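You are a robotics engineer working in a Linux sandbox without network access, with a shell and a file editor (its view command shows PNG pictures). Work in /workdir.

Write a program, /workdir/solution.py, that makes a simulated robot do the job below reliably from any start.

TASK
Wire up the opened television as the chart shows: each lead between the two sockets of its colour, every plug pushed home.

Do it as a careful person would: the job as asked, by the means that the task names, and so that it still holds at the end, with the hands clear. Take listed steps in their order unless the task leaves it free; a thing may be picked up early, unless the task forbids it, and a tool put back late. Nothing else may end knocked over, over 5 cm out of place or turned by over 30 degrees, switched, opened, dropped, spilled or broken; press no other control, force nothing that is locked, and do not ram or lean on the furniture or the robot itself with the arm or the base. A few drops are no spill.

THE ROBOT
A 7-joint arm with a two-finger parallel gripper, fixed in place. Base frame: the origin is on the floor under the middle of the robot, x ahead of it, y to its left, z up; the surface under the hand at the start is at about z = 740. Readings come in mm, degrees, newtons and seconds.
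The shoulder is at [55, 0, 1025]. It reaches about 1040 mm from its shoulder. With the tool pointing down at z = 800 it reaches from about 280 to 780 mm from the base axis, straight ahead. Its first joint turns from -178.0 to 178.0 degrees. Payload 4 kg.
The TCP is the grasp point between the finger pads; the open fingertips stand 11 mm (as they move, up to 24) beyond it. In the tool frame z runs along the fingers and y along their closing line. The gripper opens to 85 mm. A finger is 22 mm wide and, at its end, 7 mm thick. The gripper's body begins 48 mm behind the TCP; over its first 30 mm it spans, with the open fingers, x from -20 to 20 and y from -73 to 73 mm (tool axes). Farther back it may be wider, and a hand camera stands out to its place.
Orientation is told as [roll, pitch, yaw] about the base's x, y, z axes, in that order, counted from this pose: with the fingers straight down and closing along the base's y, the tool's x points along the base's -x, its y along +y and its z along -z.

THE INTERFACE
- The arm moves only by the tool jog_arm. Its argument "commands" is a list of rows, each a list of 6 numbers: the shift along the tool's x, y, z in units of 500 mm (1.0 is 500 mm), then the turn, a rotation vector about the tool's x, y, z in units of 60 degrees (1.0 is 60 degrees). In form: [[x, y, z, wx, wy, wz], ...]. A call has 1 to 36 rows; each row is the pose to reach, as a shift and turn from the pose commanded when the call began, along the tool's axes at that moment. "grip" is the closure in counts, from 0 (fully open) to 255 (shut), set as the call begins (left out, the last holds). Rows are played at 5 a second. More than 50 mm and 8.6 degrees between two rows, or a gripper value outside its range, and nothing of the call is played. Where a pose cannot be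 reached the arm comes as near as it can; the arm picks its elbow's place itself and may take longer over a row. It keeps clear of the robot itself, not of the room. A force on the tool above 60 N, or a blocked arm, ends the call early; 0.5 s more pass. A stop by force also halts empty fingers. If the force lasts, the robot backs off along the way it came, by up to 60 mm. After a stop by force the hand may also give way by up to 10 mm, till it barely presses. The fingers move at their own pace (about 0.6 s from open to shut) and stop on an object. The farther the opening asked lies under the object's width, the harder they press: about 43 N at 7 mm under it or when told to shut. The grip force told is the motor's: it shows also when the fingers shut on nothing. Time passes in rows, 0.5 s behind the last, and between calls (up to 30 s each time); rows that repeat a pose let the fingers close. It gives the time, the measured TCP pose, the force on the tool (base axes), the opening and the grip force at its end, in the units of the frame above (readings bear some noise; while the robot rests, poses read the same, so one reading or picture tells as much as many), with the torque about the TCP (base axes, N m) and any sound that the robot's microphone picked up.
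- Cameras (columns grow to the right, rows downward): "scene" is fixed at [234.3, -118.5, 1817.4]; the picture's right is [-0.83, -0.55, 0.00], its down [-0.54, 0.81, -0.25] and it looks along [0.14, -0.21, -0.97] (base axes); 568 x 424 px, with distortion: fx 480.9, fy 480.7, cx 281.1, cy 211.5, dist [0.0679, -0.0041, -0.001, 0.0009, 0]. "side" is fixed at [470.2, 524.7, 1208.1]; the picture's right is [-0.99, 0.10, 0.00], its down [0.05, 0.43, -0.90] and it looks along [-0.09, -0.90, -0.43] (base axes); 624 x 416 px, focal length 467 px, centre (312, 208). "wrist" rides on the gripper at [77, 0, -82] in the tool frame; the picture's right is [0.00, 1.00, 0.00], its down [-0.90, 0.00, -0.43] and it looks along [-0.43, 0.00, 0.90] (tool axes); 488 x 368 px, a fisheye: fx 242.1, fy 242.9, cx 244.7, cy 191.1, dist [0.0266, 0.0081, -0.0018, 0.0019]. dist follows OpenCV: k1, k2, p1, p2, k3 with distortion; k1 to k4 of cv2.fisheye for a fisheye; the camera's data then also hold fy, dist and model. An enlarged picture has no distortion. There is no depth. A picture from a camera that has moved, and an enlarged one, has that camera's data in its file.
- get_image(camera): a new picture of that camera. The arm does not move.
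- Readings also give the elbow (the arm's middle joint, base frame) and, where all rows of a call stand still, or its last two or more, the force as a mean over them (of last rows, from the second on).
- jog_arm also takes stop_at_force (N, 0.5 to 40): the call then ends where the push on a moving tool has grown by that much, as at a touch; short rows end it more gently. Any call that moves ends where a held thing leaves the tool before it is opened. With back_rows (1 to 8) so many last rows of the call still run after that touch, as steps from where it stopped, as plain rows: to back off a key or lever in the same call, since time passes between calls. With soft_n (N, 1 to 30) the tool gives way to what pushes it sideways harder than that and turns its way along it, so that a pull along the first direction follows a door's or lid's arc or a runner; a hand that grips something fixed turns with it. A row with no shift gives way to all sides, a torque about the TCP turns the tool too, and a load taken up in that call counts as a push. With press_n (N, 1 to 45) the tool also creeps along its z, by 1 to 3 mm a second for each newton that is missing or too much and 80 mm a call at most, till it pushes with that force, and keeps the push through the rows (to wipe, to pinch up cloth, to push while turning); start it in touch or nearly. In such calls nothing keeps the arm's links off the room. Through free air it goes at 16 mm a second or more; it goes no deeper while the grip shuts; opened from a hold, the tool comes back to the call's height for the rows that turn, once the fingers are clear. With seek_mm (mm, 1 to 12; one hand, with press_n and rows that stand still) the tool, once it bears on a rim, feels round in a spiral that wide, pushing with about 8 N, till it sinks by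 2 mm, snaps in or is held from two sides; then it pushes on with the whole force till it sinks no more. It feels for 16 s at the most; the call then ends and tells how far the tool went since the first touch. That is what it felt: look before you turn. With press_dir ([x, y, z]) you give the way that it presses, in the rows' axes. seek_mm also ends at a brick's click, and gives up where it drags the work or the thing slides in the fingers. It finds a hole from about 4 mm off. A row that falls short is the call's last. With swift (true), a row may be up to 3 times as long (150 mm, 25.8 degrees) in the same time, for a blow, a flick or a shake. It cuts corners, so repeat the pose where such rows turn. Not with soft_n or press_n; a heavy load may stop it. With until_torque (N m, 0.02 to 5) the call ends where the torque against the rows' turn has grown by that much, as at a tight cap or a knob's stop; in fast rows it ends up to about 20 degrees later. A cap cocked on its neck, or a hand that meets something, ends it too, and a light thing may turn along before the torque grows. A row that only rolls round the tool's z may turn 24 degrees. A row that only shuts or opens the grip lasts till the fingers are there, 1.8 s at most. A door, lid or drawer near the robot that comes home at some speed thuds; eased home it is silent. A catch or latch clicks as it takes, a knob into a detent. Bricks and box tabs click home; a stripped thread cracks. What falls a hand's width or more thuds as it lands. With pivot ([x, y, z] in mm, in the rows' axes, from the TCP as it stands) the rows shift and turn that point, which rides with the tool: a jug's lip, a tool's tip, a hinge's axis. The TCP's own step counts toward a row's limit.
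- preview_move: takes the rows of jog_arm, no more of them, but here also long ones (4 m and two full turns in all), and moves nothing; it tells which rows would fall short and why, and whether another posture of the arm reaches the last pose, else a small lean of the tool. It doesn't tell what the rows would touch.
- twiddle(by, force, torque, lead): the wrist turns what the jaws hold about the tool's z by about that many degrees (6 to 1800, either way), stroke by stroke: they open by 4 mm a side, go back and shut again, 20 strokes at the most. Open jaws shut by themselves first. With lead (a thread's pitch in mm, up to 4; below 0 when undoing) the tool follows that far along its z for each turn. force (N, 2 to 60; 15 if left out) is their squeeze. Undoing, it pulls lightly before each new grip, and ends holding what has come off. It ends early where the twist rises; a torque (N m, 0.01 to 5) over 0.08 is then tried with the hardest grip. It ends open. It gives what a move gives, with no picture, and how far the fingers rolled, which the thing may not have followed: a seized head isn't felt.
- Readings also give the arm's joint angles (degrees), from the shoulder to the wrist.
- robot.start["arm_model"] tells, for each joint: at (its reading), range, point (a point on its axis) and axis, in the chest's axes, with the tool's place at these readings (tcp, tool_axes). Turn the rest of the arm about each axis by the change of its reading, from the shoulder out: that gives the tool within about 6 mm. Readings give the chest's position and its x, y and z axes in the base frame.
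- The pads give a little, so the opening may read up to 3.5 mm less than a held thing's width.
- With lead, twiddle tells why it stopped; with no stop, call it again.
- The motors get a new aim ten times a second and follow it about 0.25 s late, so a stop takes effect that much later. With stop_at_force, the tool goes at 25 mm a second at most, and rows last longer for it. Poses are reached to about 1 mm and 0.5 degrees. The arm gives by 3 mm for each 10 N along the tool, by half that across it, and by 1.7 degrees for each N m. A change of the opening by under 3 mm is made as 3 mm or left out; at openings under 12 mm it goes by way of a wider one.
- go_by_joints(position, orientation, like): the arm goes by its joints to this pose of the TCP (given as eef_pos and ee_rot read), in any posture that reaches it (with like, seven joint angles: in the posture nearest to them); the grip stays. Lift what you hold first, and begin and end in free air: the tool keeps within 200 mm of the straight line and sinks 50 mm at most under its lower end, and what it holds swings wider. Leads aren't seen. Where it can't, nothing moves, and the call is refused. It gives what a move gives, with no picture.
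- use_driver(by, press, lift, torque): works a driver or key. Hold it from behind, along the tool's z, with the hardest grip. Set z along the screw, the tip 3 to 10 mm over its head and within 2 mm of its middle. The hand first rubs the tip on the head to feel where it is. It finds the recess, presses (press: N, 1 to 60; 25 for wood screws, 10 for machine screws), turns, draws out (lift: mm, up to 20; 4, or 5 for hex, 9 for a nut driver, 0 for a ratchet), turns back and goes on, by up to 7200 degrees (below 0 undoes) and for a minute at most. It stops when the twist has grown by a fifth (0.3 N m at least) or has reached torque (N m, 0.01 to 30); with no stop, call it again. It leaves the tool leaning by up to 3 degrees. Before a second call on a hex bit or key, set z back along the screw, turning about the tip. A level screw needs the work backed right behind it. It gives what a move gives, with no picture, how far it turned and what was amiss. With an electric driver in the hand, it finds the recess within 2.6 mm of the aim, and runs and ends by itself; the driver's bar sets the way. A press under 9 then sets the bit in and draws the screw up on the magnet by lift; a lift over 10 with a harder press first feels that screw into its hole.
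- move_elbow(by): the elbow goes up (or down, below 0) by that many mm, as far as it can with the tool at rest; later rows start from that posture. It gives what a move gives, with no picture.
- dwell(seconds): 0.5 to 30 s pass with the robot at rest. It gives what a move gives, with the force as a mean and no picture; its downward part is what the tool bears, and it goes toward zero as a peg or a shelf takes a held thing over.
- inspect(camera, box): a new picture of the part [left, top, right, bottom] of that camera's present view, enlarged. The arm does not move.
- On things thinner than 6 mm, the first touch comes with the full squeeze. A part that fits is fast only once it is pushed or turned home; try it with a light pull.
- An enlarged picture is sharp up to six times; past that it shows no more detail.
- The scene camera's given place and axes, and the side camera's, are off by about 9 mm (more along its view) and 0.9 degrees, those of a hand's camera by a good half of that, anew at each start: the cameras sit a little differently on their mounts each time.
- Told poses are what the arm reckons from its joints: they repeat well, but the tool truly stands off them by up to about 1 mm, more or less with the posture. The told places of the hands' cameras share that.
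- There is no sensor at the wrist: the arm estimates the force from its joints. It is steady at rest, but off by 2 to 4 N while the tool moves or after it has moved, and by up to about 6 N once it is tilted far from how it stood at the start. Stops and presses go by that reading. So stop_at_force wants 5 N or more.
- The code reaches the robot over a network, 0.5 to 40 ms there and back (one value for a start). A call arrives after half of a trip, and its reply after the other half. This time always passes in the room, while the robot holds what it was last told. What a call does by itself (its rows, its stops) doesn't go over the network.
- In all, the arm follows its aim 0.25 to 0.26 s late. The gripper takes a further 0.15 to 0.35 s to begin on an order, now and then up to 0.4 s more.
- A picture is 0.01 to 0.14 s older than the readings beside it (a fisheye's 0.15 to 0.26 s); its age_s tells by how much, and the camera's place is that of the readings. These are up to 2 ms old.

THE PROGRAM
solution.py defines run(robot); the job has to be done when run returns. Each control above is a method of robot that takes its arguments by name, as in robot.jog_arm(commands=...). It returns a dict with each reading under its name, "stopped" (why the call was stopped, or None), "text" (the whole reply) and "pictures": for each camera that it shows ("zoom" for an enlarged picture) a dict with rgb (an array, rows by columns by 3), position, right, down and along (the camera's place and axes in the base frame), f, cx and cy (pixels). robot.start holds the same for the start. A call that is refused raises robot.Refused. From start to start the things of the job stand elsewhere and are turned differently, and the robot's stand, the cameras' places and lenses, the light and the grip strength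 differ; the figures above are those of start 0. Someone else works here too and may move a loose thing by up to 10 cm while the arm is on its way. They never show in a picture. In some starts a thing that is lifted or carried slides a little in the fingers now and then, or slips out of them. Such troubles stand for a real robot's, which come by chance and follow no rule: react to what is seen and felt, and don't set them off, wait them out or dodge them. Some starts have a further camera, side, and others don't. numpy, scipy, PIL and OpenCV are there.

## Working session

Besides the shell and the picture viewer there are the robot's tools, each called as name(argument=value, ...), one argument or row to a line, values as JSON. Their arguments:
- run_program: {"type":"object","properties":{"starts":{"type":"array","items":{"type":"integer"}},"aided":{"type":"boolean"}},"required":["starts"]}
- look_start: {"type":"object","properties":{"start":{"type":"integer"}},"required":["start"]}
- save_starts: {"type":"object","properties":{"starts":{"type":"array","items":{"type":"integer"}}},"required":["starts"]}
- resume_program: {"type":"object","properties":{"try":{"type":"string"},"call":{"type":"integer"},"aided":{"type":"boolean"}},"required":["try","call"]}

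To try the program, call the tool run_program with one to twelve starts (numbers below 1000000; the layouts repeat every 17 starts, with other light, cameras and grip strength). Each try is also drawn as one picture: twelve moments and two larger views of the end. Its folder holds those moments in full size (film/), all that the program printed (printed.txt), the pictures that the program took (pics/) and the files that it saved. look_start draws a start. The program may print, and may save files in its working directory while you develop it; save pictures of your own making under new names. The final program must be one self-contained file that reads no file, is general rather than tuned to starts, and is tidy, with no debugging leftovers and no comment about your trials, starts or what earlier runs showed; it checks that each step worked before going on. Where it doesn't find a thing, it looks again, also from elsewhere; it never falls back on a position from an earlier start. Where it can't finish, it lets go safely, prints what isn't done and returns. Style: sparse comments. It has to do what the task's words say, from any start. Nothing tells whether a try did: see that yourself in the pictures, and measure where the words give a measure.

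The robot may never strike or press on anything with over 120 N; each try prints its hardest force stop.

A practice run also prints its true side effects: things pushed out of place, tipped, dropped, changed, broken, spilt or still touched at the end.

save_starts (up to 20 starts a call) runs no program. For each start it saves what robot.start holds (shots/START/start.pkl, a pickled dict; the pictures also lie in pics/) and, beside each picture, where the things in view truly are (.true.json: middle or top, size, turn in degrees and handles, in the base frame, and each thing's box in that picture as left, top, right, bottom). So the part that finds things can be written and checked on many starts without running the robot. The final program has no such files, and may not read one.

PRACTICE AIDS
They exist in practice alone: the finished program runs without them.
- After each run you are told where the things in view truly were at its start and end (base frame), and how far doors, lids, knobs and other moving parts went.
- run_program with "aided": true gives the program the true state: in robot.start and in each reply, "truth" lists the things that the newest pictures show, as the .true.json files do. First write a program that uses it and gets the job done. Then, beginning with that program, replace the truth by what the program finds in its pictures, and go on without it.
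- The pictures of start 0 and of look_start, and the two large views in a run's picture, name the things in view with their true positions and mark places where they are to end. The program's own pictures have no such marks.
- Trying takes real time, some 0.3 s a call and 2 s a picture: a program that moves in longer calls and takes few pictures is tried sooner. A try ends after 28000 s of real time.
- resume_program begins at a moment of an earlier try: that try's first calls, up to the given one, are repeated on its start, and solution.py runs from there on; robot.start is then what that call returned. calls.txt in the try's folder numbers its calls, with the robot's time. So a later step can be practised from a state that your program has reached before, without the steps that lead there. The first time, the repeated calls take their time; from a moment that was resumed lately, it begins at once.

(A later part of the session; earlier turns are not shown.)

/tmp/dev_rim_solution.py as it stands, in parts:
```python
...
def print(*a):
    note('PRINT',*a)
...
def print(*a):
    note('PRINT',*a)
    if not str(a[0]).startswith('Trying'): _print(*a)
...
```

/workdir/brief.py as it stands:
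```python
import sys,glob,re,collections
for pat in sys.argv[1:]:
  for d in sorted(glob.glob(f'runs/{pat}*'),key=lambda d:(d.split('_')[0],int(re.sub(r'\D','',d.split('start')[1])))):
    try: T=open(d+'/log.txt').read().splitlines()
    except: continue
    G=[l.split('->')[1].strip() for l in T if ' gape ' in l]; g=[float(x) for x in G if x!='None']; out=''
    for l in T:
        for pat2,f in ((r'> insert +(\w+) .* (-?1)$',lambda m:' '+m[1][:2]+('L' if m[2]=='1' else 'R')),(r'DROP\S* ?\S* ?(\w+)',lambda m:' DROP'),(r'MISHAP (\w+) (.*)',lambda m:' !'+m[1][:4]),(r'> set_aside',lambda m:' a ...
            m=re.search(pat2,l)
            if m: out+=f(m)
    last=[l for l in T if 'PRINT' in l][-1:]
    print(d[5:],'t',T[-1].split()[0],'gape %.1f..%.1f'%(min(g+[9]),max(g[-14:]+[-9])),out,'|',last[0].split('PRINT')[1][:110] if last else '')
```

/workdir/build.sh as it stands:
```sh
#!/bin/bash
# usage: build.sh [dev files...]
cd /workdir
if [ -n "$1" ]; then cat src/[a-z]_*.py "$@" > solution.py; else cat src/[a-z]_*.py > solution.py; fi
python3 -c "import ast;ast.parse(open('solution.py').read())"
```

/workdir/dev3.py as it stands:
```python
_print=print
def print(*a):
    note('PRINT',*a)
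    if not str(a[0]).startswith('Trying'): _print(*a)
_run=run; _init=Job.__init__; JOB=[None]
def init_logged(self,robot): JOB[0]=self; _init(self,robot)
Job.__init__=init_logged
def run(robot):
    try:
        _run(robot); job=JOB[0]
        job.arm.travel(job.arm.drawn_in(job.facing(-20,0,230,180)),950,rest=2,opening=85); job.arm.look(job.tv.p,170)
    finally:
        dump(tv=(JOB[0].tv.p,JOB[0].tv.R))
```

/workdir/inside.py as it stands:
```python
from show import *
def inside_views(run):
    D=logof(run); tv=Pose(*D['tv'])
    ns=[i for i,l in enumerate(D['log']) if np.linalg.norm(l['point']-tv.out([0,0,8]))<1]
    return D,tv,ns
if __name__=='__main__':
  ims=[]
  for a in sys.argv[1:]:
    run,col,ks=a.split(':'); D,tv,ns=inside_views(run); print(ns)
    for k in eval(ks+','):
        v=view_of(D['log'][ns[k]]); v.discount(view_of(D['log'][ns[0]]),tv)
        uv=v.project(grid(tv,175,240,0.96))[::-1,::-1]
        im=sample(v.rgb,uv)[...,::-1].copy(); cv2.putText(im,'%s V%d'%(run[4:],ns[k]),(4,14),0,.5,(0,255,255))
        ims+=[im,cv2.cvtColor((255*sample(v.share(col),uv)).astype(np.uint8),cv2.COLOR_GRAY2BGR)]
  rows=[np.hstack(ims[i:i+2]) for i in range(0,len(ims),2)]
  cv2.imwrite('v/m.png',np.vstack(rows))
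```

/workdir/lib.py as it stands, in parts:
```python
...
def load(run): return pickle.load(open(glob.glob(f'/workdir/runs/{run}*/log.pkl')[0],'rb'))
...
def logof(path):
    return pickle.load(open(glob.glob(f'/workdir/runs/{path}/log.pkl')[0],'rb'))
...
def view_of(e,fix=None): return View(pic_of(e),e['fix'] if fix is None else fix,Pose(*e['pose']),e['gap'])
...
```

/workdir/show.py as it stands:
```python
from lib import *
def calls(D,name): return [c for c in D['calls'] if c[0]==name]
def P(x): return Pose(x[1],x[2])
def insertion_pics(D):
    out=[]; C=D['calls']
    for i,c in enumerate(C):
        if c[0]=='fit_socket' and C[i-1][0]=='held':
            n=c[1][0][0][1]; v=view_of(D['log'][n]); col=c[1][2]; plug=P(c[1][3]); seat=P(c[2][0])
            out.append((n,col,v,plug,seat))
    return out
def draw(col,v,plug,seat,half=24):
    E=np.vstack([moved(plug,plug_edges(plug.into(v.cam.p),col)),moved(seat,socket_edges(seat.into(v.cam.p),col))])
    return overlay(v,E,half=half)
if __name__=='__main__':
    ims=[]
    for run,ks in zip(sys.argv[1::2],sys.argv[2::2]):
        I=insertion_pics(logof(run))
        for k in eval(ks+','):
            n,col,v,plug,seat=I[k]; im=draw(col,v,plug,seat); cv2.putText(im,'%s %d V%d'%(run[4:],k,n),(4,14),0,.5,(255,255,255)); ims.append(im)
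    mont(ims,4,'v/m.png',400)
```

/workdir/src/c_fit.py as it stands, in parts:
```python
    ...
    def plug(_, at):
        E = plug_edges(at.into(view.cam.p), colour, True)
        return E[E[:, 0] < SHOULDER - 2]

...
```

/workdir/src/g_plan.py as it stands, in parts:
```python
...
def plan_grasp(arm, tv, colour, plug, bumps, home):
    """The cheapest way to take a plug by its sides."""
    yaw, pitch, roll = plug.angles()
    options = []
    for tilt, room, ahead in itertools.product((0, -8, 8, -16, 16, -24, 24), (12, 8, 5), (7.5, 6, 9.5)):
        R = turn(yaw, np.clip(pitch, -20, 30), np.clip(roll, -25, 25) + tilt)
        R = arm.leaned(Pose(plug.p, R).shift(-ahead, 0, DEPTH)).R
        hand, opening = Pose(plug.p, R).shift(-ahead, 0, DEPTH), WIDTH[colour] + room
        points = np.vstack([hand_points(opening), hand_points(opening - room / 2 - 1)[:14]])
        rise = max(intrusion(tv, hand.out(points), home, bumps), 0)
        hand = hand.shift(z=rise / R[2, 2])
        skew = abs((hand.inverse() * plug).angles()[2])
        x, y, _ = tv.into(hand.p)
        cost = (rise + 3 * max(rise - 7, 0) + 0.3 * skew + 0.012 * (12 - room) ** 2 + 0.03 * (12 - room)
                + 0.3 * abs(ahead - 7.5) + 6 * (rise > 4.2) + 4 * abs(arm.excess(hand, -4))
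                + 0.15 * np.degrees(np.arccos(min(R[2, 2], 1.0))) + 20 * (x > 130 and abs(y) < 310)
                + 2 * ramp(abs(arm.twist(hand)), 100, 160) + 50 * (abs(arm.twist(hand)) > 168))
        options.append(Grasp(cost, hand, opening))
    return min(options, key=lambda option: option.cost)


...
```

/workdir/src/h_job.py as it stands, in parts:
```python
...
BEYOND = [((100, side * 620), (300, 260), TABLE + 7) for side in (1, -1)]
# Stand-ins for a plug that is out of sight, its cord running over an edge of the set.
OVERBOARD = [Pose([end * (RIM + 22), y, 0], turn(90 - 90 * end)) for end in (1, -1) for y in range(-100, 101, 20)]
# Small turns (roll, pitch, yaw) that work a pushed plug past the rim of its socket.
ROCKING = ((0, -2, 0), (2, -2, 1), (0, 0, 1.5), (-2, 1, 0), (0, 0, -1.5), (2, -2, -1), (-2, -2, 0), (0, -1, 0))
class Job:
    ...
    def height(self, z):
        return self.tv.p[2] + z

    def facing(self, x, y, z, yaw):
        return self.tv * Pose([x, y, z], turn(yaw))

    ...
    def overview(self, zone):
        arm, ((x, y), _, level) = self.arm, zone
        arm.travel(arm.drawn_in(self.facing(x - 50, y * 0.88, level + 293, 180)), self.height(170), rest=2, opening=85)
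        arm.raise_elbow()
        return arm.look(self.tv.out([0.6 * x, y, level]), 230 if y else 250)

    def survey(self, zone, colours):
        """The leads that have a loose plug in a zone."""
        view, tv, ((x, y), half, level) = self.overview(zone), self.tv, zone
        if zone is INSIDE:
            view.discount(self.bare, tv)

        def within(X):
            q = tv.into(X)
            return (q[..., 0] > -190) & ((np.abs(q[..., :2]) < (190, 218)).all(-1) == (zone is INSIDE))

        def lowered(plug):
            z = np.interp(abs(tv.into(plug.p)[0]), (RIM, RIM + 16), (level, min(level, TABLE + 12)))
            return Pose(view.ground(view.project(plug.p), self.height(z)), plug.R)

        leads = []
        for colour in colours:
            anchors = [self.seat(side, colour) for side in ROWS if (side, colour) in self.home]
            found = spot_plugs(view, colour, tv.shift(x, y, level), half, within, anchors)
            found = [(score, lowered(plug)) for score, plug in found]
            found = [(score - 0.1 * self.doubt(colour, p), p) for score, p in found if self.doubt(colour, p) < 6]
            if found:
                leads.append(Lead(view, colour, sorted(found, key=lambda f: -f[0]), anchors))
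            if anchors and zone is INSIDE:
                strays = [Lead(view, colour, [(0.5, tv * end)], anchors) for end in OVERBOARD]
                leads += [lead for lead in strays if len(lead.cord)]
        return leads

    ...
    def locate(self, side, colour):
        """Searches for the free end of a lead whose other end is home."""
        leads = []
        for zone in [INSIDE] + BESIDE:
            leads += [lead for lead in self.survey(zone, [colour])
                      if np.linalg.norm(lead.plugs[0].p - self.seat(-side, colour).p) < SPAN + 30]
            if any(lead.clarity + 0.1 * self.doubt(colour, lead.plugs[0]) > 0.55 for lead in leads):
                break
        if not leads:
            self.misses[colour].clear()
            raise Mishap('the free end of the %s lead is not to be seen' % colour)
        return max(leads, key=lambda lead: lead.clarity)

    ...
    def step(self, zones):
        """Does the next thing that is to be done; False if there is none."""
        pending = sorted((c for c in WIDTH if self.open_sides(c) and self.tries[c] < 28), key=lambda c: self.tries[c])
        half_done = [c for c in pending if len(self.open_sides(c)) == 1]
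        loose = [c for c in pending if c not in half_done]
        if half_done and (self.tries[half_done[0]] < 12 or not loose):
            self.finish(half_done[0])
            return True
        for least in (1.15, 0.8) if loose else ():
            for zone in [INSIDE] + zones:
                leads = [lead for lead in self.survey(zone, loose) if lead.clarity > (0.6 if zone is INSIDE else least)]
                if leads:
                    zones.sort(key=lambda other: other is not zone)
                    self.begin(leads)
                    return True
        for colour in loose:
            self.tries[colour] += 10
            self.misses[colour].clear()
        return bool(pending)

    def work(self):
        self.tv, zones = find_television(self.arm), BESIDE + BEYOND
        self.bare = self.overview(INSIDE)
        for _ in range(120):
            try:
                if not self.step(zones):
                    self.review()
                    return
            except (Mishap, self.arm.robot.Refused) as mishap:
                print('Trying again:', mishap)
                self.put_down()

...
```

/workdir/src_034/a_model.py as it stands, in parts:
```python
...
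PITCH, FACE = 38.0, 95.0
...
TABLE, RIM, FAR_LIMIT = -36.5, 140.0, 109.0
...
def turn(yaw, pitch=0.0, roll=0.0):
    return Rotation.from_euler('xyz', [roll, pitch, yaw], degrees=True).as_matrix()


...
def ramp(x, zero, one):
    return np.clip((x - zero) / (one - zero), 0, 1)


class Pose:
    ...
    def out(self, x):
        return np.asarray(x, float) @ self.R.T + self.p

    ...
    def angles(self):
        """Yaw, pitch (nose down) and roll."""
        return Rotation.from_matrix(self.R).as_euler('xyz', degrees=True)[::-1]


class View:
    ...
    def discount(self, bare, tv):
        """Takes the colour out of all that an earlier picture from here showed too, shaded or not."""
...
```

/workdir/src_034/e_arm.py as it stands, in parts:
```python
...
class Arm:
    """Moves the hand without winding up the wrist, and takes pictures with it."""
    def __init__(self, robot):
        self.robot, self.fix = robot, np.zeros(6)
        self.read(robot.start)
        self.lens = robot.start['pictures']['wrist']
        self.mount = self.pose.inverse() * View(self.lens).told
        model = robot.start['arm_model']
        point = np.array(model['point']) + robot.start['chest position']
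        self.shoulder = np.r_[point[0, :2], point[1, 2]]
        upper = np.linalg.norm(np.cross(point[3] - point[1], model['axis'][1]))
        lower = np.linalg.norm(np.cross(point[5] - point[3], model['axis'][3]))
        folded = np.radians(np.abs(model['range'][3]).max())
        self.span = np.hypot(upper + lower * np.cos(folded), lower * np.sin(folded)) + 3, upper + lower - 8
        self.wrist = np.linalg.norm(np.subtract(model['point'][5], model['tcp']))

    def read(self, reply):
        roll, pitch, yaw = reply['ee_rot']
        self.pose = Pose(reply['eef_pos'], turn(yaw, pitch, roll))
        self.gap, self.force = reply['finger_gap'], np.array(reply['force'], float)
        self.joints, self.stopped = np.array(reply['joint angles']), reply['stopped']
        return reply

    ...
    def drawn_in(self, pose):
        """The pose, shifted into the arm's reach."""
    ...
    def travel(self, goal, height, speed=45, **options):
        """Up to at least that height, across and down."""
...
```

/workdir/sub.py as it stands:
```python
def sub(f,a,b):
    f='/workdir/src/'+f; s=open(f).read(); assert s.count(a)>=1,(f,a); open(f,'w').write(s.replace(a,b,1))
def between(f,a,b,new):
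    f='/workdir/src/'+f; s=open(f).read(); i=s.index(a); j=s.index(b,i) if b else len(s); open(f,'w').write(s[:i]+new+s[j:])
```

View /workdir/v/m.png

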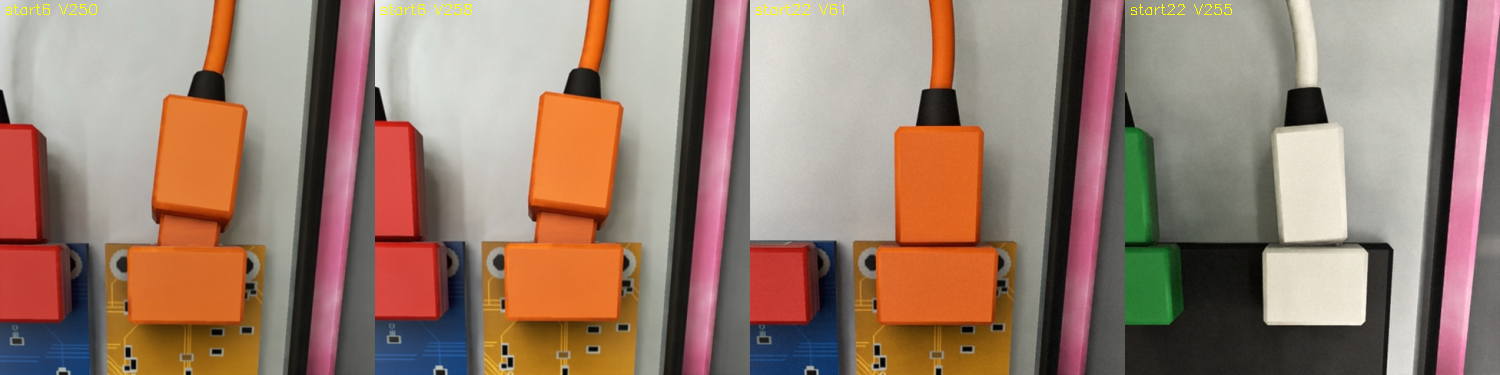

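```bash
cd /workdir && python3 - <<'E'
from sub import *
f='h_job.py'
between(f,"# Stand-ins for a plug","# Small turns","""# Stand-ins for a plug that cannot be made out, its cord running over an edge of the set or up to the sockets.
STAND_INS = ([Pose([end * (RIM + 22), y, 0], turn(90 - 90 * end)) for end in (1, -1) for y in range(-100, 101, 20)]
             + [Pose([x, side * FACE, 8], turn(90 * side)) for side in (1, -1) for x in range(-120, 121, 20)])
""")
sub(f,"for end in OVERBOARD]","for end in STAND_INS]")
E
sed -n 1,14p src/h_job.py; python3 t25.py 035_start22:123,130,137,160 034_start27:42 && cp v/m.png v/a.png; python3 inside.py 035_start22:white:13,18 >/dev/null; python3 -c "
import cv2,numpy as np
a=cv2.imread('v/a.png');b=cv2.imread('v/m.png'); h=b.shape[0]//2; b=np.hstack([b[:h,501:],b[h:,501:]]); b=np.pad(b,((0,0),(0,a.shape[1]-b.shape[1]),(0,0))); cv2.imwrite('v/m.png',np.vstack([a,b]))"
```

```text
# Where to look for loose plugs: the middle and the half sizes of each zone, and the plugs' height there.
INSIDE = ((0, 0), (200, 235), 8)
BESIDE = [((50, side * 400), (270, 240), TABLE + 7) for side in (1, -1)]
BEYOND = [((100, side * 620), (300, 260), TABLE + 7) for side in (1, -1)]
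# Stand-ins for a plug that cannot be made out, its cord running over an edge of the set or up to the sockets.
STAND_INS = ([Pose([end * (RIM + 22), y, 0], turn(90 - 90 * end)) for end in (1, -1) for y in range(-100, 101, 20)]
             + [Pose([x, side * FACE, 8], turn(90 * side)) for side in (1, -1) for x in range(-120, 121, 20)])
# Small turns (roll, pitch, yaw) that work a pushed plug past the rim of its socket.
ROCKING = ((0, -2, 0), (2, -2, 1), (0, 0, 1.5), (-2, 1, 0), (0, 0, -1.5), (2, -2, -1), (-2, -2, 0), (0, -1, 0))


class Job:
    def __init__(self, robot):
        self.arm, self.tv, self.bare, self.home = Arm(robot), None, None, set()
035_start22 123 white 0.52 2 cost 2.6 [-123.33  -17.95   19.2 ] 91.0 115.0 [-162. -100.    0.]
035_start22 160 white 0.56 2 cost -3.9 [-135.83   27.02   19.2 ] 38.0 140.0 [-162.    0.    0.]
034_start27 42 orange 1.19 2 cost -3.5 [109.85  55.13  19.2 ] 29.0 75.0 [98. 82.  8.]
034_start27 42 orange 1.10 2 cost -4.2 [105.46  65.14  19.2 ] 30.0 64.0 [100.  95.   8.]
```

View /workdir/v/m.png

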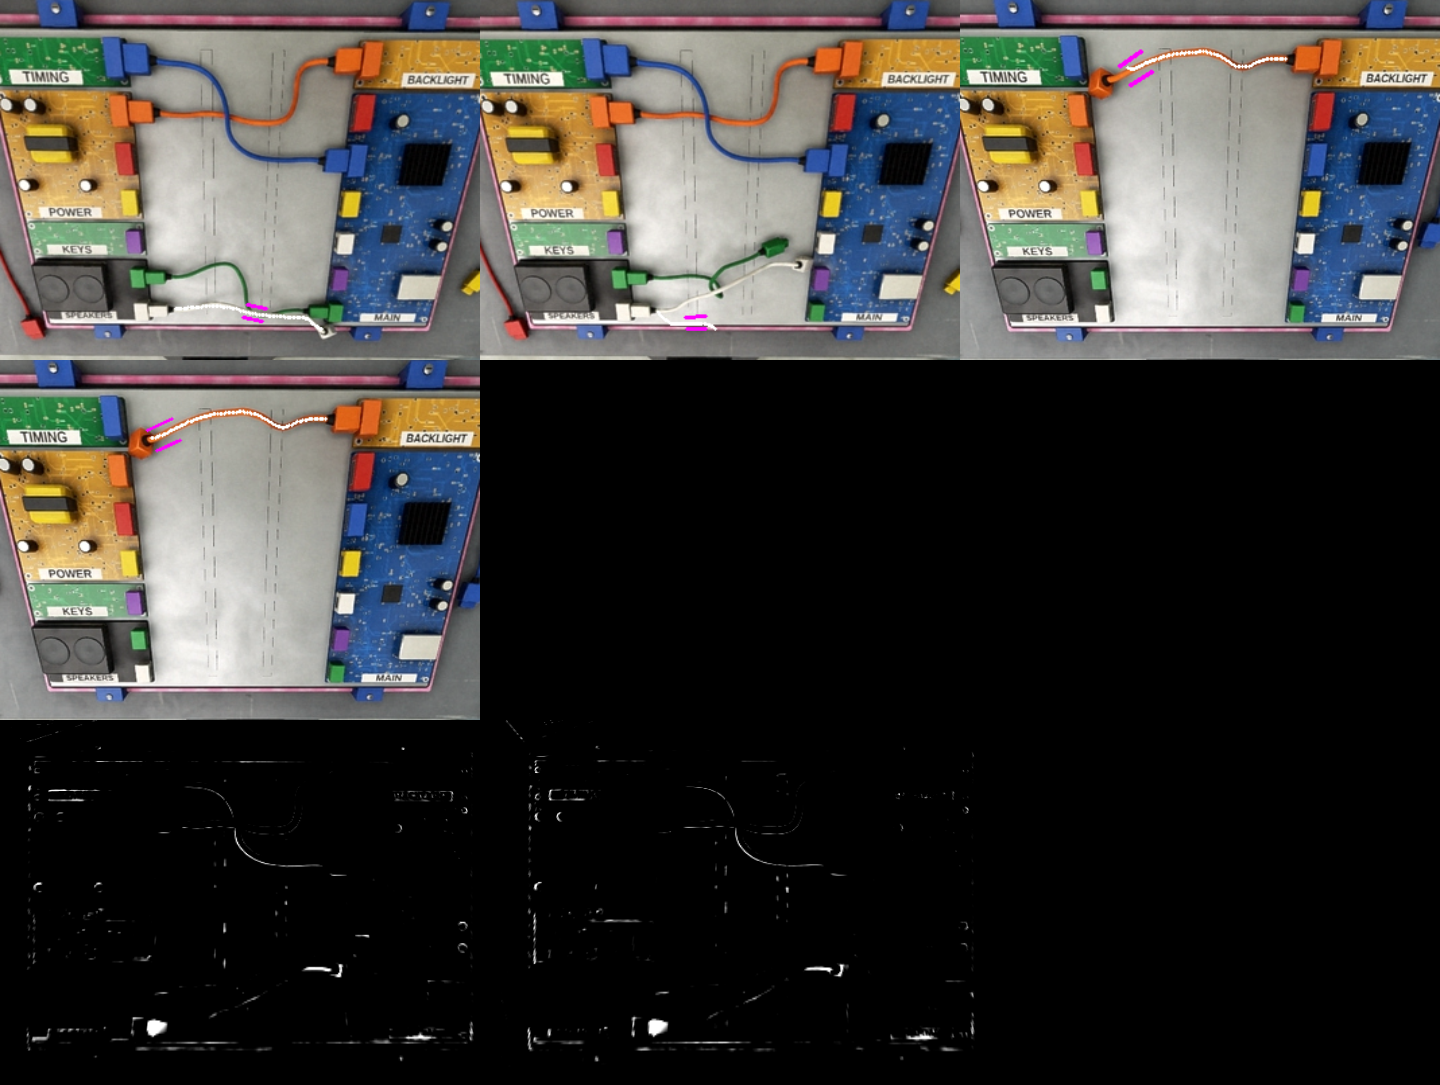

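```bash
cd /workdir && python3 - <<'E'
from sub import *
f='h_job.py'
between(f,"# Where to look for loose plugs","# Stand-ins","""# Where to look for loose plugs: the middle and the half sizes of each zone, the plugs' height there, the camera's y.
Zone = collections.namedtuple('Zone', 'x y half level stand')
INSIDE = [Zone(0, 0, (200, 235), 8, stand) for stand in (0, -140, 140)]
BESIDE = [Zone(50, side * 400, (270, 240), TABLE + 7, side * 352) for side in (1, -1)]
BEYOND = [Zone(100, side * 620, (300, 260), TABLE + 7, side * 546) for side in (1, -1)]
""")
sub(f,"Arm(robot), None, None, set()","Arm(robot), None, {}, set()")
sub(f,"""        arm, ((x, y), _, level) = self.arm, zone
        arm.travel(arm.drawn_in(self.facing(x - 50, y * 0.88, level + 293, 180)), self.height(170), rest=2, opening=85)
""","""        arm, (x, y, _, level, stand) = self.arm, zone
        arm.travel(arm.drawn_in(self.facing(x - 50, stand, level + 293, 180)), self.height(170), rest=2, opening=85)
""")
sub(f,"""        view, tv, ((x, y), half, level) = self.overview(zone), self.tv, zone
        if zone is INSIDE:
            view.discount(self.bare, tv)
""","""        view, tv, (x, y, half, level, _) = self.overview(zone), self.tv, zone
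        if zone in INSIDE:
            view.discount(self.bare[zone], tv)
""")
sub(f,"== (zone is INSIDE))","== (zone in INSIDE))")
sub(f,"if anchors and zone is INSIDE:","if anchors and zone in INSIDE:")
sub(f,"[(0.5, tv * end)]","[(0.4, tv * end)]")
sub(f,"for zone in [INSIDE] + BESIDE:","for zone in INSIDE + BESIDE:")
sub(f,"""        for least in (1.15, 0.8) if loose else ():
            for zone in [INSIDE] + zones:
                leads = [lead for lead in self.survey(zone, loose) if lead.clarity > (0.6 if zone is INSIDE else least)]
""","""        for least, inside in ((1.15, INSIDE[:1]), (0.8, INSIDE[1:])) if loose else ():
            for zone in inside + zones:
                leads = [lead for lead in self.survey(zone, loose) if lead.clarity > (0.6 if zone in INSIDE else least)]
""")
sub(f,"self.bare = self.overview(INSIDE)","self.bare = {zone: self.overview(zone) for zone in INSIDE[::-1]}")
E
grep -n "INSIDE" src/*.py dev_*.py | cut -c1-140; cat dev_drop.py dev_turn.py
```

```text
src/h_job.py:3:INSIDE = [Zone(0, 0, (200, 235), 8, stand) for stand in (0, -140, 140)]
src/h_job.py:60:        if zone in INSIDE:
src/h_job.py:65:            return (q[..., 0] > -190) & ((np.abs(q[..., :2]) < (190, 218)).all(-1) == (zone in INSIDE))
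src/h_job.py:79:            if anchors and zone in INSIDE:
src/h_job.py:372:        for zone in INSIDE + BESIDE:
src/h_job.py:420:        for least, inside in ((1.15, INSIDE[:1]), (0.8, INSIDE[1:])) if loose else ():
src/h_job.py:422:                leads = [lead for lead in self.survey(zone, loose) if lead.clarity > (0.6 if zone in INSIDE else least)]
src/h_job.py:434:        self.bare = {zone: self.overview(zone) for zone in INSIDE[::-1]}
_carry=Job.carry; RNG=[None]; PLAN={}
def carry_dropping(self,colour,*goals,**options):
    if RNG[0] is None:
        RNG[0]=rng=np.random.default_rng(int(self.arm.lens['rgb'].sum())%100000+SEED)
        for c in WIDTH: PLAN[c]=[str(rng.choice(KINDS)),0]
    rng=RNG[0]; arm=self.arm; poses,last=[],arm.pose
    for g in goals: poses+=[arm.leaned(p) for p in arm.path(last,g,options.get('speed',45))]; last=g
    kind={'lift':'lift','bring':'bring','lay':'over' if options.get('speed')==35 else 'lay'}.get(TAG[0])
    if kind==PLAN[colour][0] and not PLAN[colour][1] and 'stop_at_force' not in options and len(poses)>2:
        k=rng.integers(1,len(poses)-1); PLAN[colour][1]=1; self.misses[colour].clear()
        arm.play(poses[:k]); note('DROP',colour,kind,k,len(poses),np.round(self.tv.into(arm.pose.p)))
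        arm.play(poses[k:k+1]*4,grip=arm.counts(WIDTH[colour]+14)); arm.move(arm.pose.lift(25),rest=2); arm.grip(0)
        e=Mishap('dropped'); e.seen=1; raise e
    return _carry(self,colour,*goals,**options)
Job.carry=carry_dropping
SEED,KINDS=0,['lift','over','lay','lay','bring','bring']
_measure=Job.measure; DONE=set()
def measure_turning(self,colour,guess,spread):
    plug=_measure(self,colour,guess,spread)
    n=len(self.open_sides(colour)); want=1+(list(WIDTH).index(colour)+SEED+int(self.tv.p[1]>-200))%2
    if colour not in DONE and n==want:
        DONE.add(colour); fake=plug*Pose([0,0,0],turn(0,0,85)); self.misses[colour][-2:]=[fake,fake]; note('DROP turn',colour,n)
        e=Mishap('turn'); e.seen=1; raise e
    if abs(plug.angles()[2])>15: note('DROP roll',colour,n,'%.0f'%plug.angles()[2])
    return plug
Job.measure=measure_turning
SEED=0
```

```bash
cd /workdir && sed -i 's/^SEED,KINDS=0/SEED,KINDS=1/' dev_drop.py && python3 - <<'E'
import re
s=open('inside.py').read()
s=s.replace("if np.linalg.norm(l['point']-tv.out([0,0,8]))<1]","if np.linalg.norm(l['point']-tv.out([0,0,8]))<1]\n    D['bare']=lambda n:min(ns[:3],key=lambda k:np.linalg.norm(D['log'][k]['pose'][0]-D['log'][n]['pose'][0]))")
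s=s.replace("view_of(D['log'][ns[0]])","view_of(D['log'][D['bare'](ns[k])])")
open('inside.py','w').write(s)
E
./build.sh dev_log.py dev_drop.py dev3.py
```

```text
(no output)
```

run_program(
  starts=[20,22,25,31],
)

```text
start 20: the program ran to its end; ended at 900 s after 620 calls; force stops 0; side effects: none; picture: runs/036_start20/film.png
truly, at the start (base frame, mm): red lead middle [362.0, 283.0, 744.0]; red plug middle [252.0, 288.0, 746.0], turned 86.0 degrees; red plug middle [473.0, 279.0, 747.0], turned -91.0 degrees; green lead middle [428.0, 281.0, 743.0]; green plug middle [325.0, 322.0, 746.0], turned 68.0 degrees; green plug middle [530.0, 239.0, 746.0], turned -111.0 degrees; orange lead middle [364.0, 366.0, 744.0]; orange plug middle [257.0, 339.0, 746.0], turned 104.0 degrees; orange plug middle [471.0, 392.0, 747.0], turned -76.0 degrees; purple lead middle [433.0, 384.0, 743.0]; purple plug middle [333.0, 432.0, 746.0], turned 65.0 degrees; purple plug middle [532.0, 337.0, 746.0], turned -115.0 degrees; yellow lead middle [399.0, -284.0, 743.0]; yellow plug middle [289.0, -289.0, 746.0], turned 93.0 degrees; yellow plug middle [510.0, -279.0, 746.0], turned -87.0 degrees; blue lead middle [511.0, -293.0, 743.0]
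truly, at the end (base frame, mm): red lead middle [474.0, 10.0, 779.0]; red plug middle [476.0, -88.0, 785.0], turned 179.0 degrees; red plug middle [438.0, 88.0, 785.0], turned 1.0 degrees; green lead middle [306.0, -1.0, 777.0]; green plug middle [324.0, 88.0, 785.0], turned 1.0 degrees; green plug middle [286.0, -88.0, 784.0], turned -179.0 degrees; orange lead middle [509.0, 10.0, 778.0]; orange plug middle [514.0, -88.0, 785.0], turned 179.0 degrees; orange plug middle [476.0, 88.0, 785.0], turned 1.0 degrees; purple lead middle [331.0, -3.0, 778.0]; purple plug middle [324.0, -88.0, 785.0], turned -180.0 degrees; purple plug middle [362.0, 88.0, 785.0], turned 0.0 degrees; yellow lead middle [420.0, 3.0, 778.0]; yellow plug middle [400.0, 88.0, 785.0], turned 1.0 degrees; yellow plug middle [400.0, -88.0, 785.0], turned 180.0 degrees; blue lead middle [477.0, 0.0, 780.0]

start 22: the program ran to its end; ended at 952 s after 646 calls; force stops 0; side effects: none; picture: runs/036_start22/film.png
truly, at the start (base frame, mm): red lead middle [437.0, -133.0, 743.0]; red plug middle [346.0, -70.0, 746.0], turned 55.0 degrees; red plug middle [527.0, -197.0, 746.0], turned -125.0 degrees; green lead middle [554.0, -142.0, 743.0]; green plug middle [479.0, -61.0, 746.0], turned 44.0 degrees; green plug middle [630.0, -222.0, 746.0], turned -134.0 degrees; orange lead middle [501.0, -111.0, 745.0]; orange plug middle [401.0, -63.0, 746.0], turned 60.0 degrees; orange plug middle [605.0, -144.0, 747.0], turned -100.0 degrees; purple lead middle [651.0, -60.0, 743.0]; purple plug middle [581.0, 26.0, 746.0], turned 39.0 degrees; purple plug middle [720.0, -146.0, 746.0], turned -141.0 degrees; yellow lead middle [59.0, -584.0, 743.0]; yellow plug middle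 [30.0, -477.0, 746.0], turned 15.0 degrees; yellow plug middle [88.0, -691.0, 746.0], turned -165.0 degrees; blue lead middle [105.0, -642.0, 745.0]
truly, at the end (base frame, mm): red lead middle [340.0, -402.0, 779.0]; red plug middle [372.0, -318.0, 785.0], turned -45.0 degrees; red plug middle [274.0, -470.0, 784.0], turned 135.0 degrees; green lead middle [217.0, -289.0, 777.0]; green plug middle [292.0, -237.0, 784.0], turned -45.0 degrees; green plug middle [140.0, -335.0, 784.0], turned 136.0 degrees; orange lead middle [332.0, -414.0, 777.0]; orange plug middle [301.0, -497.0, 784.0], turned 136.0 degrees; orange plug middle [399.0, -345.0, 784.0], turned -45.0 degrees; purple lead middle [252.0, -325.0, 777.0]; purple plug middle [319.0, -264.0, 784.0], turned -45.0 degrees; purple plug middle [166.0, -362.0, 784.0], turned 135.0 degrees; yellow lead middle [299.0, -366.0, 777.0]; yellow plug middle [345.0, -291.0, 785.0], turned -44.0 degrees; yellow plug middle [220.0, -416.0, 784.0], turned 135.0 degrees; blue lead middle [338.0, -411.0, 779.0]

start 25: the program ran to its end; ended at 834 s after 593 calls; force stops 0; side effects: none; picture: runs/036_start25/film.png
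truly, at the start (base frame, mm): red lead middle [499.0, -207.0, 743.0]; red plug middle [424.0, -126.0, 746.0], turned 43.0 degrees; red plug middle [574.0, -288.0, 746.0], turned -137.0 degrees; green lead middle [539.0, -163.0, 743.0]; green plug middle [448.0, -100.0, 746.0], turned 55.0 degrees; green plug middle [629.0, -227.0, 746.0], turned -125.0 degrees; orange lead middle [540.0, -51.0, 743.0]; orange plug middle [465.0, 30.0, 746.0], turned 42.0 degrees; orange plug middle [614.0, -133.0, 746.0], turned -138.0 degrees; purple lead middle [607.0, -55.0, 743.0]; purple plug middle [533.0, 28.0, 746.0], turned 41.0 degrees; purple plug middle [679.0, -138.0, 746.0], turned -139.0 degrees; yellow lead middle [131.0, -633.0, 743.0]; yellow plug middle [72.0, -539.0, 746.0], turned 32.0 degrees; yellow plug middle [188.0, -727.0, 746.0], turned -148.0 degrees; blue lead middle [94.0, -680.0, 743.0]
truly, at the end (base frame, mm): red lead middle [342.0, -399.0, 777.0]; red plug middle [274.0, -470.0, 784.0], turned 135.0 degrees; red plug middle [372.0, -318.0, 784.0], turned -45.0 degrees; green lead middle [223.0, -296.0, 777.0]; green plug middle [292.0, -237.0, 785.0], turned -44.0 degrees; green plug middle [140.0, -335.0, 785.0], turned 136.0 degrees; orange lead middle [369.0, -425.0, 778.0]; orange plug middle [301.0, -497.0, 784.0], turned 135.0 degrees; orange plug middle [399.0, -345.0, 784.0], turned -44.0 degrees; purple lead middle [253.0, -326.0, 777.0]; purple plug middle [319.0, -264.0, 785.0], turned -44.0 degrees; purple plug middle [167.0, -362.0, 785.0], turned 135.0 degrees; yellow lead middle [300.0, -366.0, 777.0]; yellow plug middle [346.0, -291.0, 785.0], turned -44.0 degrees; yellow plug middle [221.0, -416.0, 784.0], turned 135.0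 degrees; blue lead middle [337.0, -408.0, 780.0]

start 31: the program ran to its end; ended at 853 s after 603 calls; force stops 1, the hardest at 60 N; side effects: none; picture: runs/036_start31/film.png
truly, at the start (base frame, mm): red lead middle [448.0, 283.0, 746.0]; red plug middle [340.0, 304.0, 747.0], turned 77.0 degrees; red plug middle [558.0, 269.0, 747.0], turned -94.0 degrees; green lead middle [391.0, 299.0, 743.0]; green plug middle [290.0, 256.0, 746.0], turned 112.0 degrees; green plug middle [493.0, 343.0, 746.0], turned -66.0 degrees; orange lead middle [485.0, 302.0, 743.0]; orange plug middle [382.0, 261.0, 746.0], turned 107.0 degrees; orange plug middle [582.0, 355.0, 746.0], turned -58.0 degrees; purple lead middle [561.0, 471.0, 743.0]; purple plug middle [451.0, 456.0, 746.0], turned 98.0 degrees; purple plug middle [670.0, 485.0, 746.0], turned -82.0 degrees; yellow lead middle [492.0, -293.0, 743.0]; yellow plug middle [393.0, -243.0, 746.0], turned 63.0 degrees; yellow plug middle [590.0, -344.0, 746.0], turned -117.0 degrees; blue lead middle [393.0, -368.0, 743.0]
truly, at the end (base frame, mm): red lead middle [525.0, 7.0, 777.0]; red plug middle [488.0, 88.0, 784.0], turned 0.0 degrees; red plug middle [526.0, -88.0, 785.0], turned 179.0 degrees; green lead middle [359.0, -1.0, 777.0]; green plug middle [374.0, 88.0, 784.0], turned 0.0 degrees; green plug middle [336.0, -88.0, 784.0], turned -180.0 degrees; orange lead middle [562.0, 9.0, 778.0]; orange plug middle [564.0, -88.0, 785.0], turned 179.0 degrees; orange plug middle [526.0, 88.0, 785.0], turned 0.0 degrees; purple lead middle [410.0, -2.0, 777.0]; purple plug middle [412.0, 88.0, 785.0], turned 1.0 degrees; purple plug middle [374.0, -88.0, 785.0], turned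 179.0 degrees; yellow lead middle [470.0, 3.0, 778.0]; yellow plug middle [450.0, 88.0, 785.0], turned 1.0 degrees; yellow plug middle [450.0, -88.0, 785.0], turned 180.0 degrees; blue lead middle [527.0, 0.0, 778.0]
```

```bash
cd /workdir && ./build.sh && python3 brief.py 036
```

```text
036_start20 t 899 gape -0.7..0.2  reR DROP !take P64 reL DROP DROP grL grR orR orL DROP puL puR blL DROP !meas blR DROP yeL yeR whL DROP !meas whR |  All 14 plugs are home.
036_start22 t 951 gape -0.5..0.3  orR DROP !take P56 orL puL DROP !meas !take P55 puR DROP DROP reR reL grL grR DROP blL blR DROP whL whR DROP yeL yeR |  All 14 plugs are home.
036_start25 t 833 gape -0.4..0.6  DROP orR orL DROP puL puR reR DROP reL grL DROP grR blL DROP blR DROP DROP whL whR yeL yeR |  All 14 plugs are home.
036_start31 t 851 gape 0.1..0.5  DROP puL puR reR DROP reL orR DROP orL DROP grL grR DROP whL whR blL DROP blR STOP(stopped in row 1: the ) !take DROP yeL yeR |  All 14 plugs are home.
```

```bash
cd /workdir && grep -B9 -A12 'STOPPED' runs/036_start31/log.txt | cut -c1-260; python3 - <<'E'
from show import *
D=logof('036_start31'); tv=Pose(*D['tv'])
print([(c[1][2][0][1] if 0 else i) for i,c in enumerate(D['calls']) if 0])
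print([ (i,l['tag']) for i,l in enumerate(D['log'])][-75:-40])
E
```

```text
  682 #477    gape  -1 blue -> 0.28 
  682 #477 > survey  [0, 0, [200, 235], 8, 0] [yellow]
  687 #480    survey -> [] 
  687 #480 > survey  [50, -400, [270, 240], -29.50, -352] [yellow]
  691 #483    survey -> [L(yellow cov0.0 cl1.93 [[587.0, -343.0], [394.0, -242.0]])] 
  691 #483 > begin  [L(yellow cov0.0 cl1.93 [[587.0, -343.0], [394.0, -242.0]])]
  691 #483 > measure  yellow P(587.03 -343.44 746.84|-25.0 0.0 0.0) 12
  702 #490    measure -> P(588.73 -344.36 745.22|-27.1 -0.9 2.4) 
  702 #490 > take  yellow P(588.73 -344.36 745.22|-27.1 -0.9 2.4) G(23.0 P(577.97 -348.10 769.80|-27.1 -0.9 18.4) o21)
  708 #493 STOPPED stopped in row 1: the force on the tool passed its limit at 60 N (the readings are from after the stop); the commanded pose is now the measured one P(579.30 -347.90 774.30|-27.0 -1.1 18.9) gap 0.0 F [-0.5 -1.   6.1]
  708 #493 MISHAP take the fingers did not close on the yellow plug gap 0.0
  708 #493 PRINT Trying again: the fingers did not close on the yellow plug
  708 #493 > put_down 
  712 #495 > survey  [0, 0, [200, 235], 8, 0] [yellow]
  720 #499    survey -> [] 
  720 #499 > survey  [50, -400, [270, 240], -29.50, -352] [yellow]
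  725 #502    survey -> [L(yellow cov0.0 cl1.86 [[394.0, -242.0], [592.0, -334.0]])] 
  725 #502 > begin  [L(yellow cov0.0 cl1.86 [[394.0, -242.0], [592.0, -334.0]])]
  725 #502 > measure  yellow P(393.78 -241.98 746.84|148.0 0.0 0.0) 12
  731 #508    measure -> P(392.95 -243.07 746.69|153.0 -0.4 1.0) 
  731 #508 > take  yellow P(392.95 -243.07 746.69|153.0 -0.4 1.0) G(11.9 P(397.04 -251.91 769.09|153.0 -0.4 -15.0) o21)
  737 #511    take -> P(7.89 0.00 -23.61|0.0 -0.1 3.5) F[-1.1  0.1  3.4] gap 16.9 P(397.40 -252.00 769.50|152.7 -0.4 -15.0) j3 -9
[]
[(102, 'measure'), (103, 'measure'), (104, 'measure'), (105, 'take'), (106, 'insert'), (107, 'insert'), (108, 'secure'), (109, 'measure'), (110, 'measure'), (111, 'measure'), (112, 'take'), (113, 'insert'), (114, 'insert'), (115, 'secure'), (116, 'survey'), (117, 'survey'), (118, 'measure'), (119, 'measure'), (120, 'measure'), (121, 'take'), (122, 'insert'), (123, 'insert'), (124, 'secure'), (125, 'measure'), (126, 'measure'), (127, 'measure'), (128, 'take'), (129, 'measure'), (130, 'measure'), (131, 'measure'), (132, 'take'), (133, 'insert'), (134, 'insert'), (135, 'secure'), (136, 'survey')]
```

```bash
cd /workdir && python3 - <<'E'
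from sub import *
import pickle
print(pickle.load(open('shots/0/start.pkl','rb'))['arm_model']['range'])
f='g_plan.py'
sub(f,"""    yaw, pitch, roll = plug.angles()
    options = []
""","""    yaw, pitch, roll = plug.angles()
    twist, options = abs(arm.twist(Pose(plug.p, turn(yaw)))), []
""")
sub(f,"+ 2 * ramp(abs(arm.twist(hand)), 100, 160) + 50 * (abs(arm.twist(hand)) > 168))","+ 2 * ramp(twist, 100, 160) + 50 * ramp(twist, 163, 173))")
E
python3 - <<'E'
import glob,re,numpy as np
rows=[]
for d in glob.glob('/workdir/runs/02[57]*')+glob.glob('/workdir/runs/036*'):
    try: T=open(d+'/log.txt').read().splitlines()
    except: continue
    for i,l in enumerate(T):
        m=re.search(r'> take +(\w+) P\((\S+) (\S+) (\S+)\|(\S+) (\S+) (\S+)\) G\((\S+) P\((\S+) (\S+) (\S+)\|(\S+) (\S+) (\S+)\) o(\d+)',l)
        if m:
            v=[float(x) for x in m.groups()[1:]]
            tw=(v[3]-np.degrees(np.arctan2(v[1],v[0]-55))-180+180)%360-180
            ok=not any('MISHAP' in x for x in T[i+1:i+5]); aside=any('set_aside' in x for x in T[i+1:i+4])
            rows.append((abs(tw),v[6],v[12]-v[5],v[9]-v[2],ok,aside,v[2]<760))
R=np.array(rows,float); print(len(R))
for lo,hi in ((0,150),(150,163),(163,168),(168,181)):
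    s=R[(R[:,0]>=lo)&(R[:,0]<hi)]; print('twist',lo,hi,len(s),'ok',s[:,4].sum())
for lo,hi in ((0,3),(3,6),(6,10),(10,15),(15,20),(20,30),(30,999)):
    s=R[(R[:,1]>=lo)&(R[:,1]<hi)]; print('cost',lo,hi,len(s),'ok',s[:,4].sum(),'aside',s[:,5].sum(),'table',s[:,6].sum())
E
```

```text
[[-175.0, 175.0], [-126.0, 126.0], [-175.0, 175.0], [2.0, 145.0], [-175.0, 175.0], [-117.0, 117.0], [-175.0, 175.0]]
303
twist 0 150 295 ok 278.0
twist 150 163 4 ok 4.0
twist 163 168 3 ok 3.0
twist 168 181 1 ok 0.0
cost 0 3 255 ok 254.0 aside 0.0 table 118.0
cost 3 6 13 ok 13.0 aside 0.0 table 3.0
cost 6 10 9 ok 9.0 aside 0.0 table 4.0
cost 10 15 6 ok 4.0 aside 0.0 table 3.0
cost 15 20 4 ok 3.0 aside 2.0 table 3.0
cost 20 30 10 ok 2.0 aside 0.0 table 3.0
cost 30 999 6 ok 0.0 aside 0.0 table 0.0
```

```bash
cd /workdir && ./build.sh dev_log.py dev3.py && cp -r src src_037
```

```text
(no output)
```

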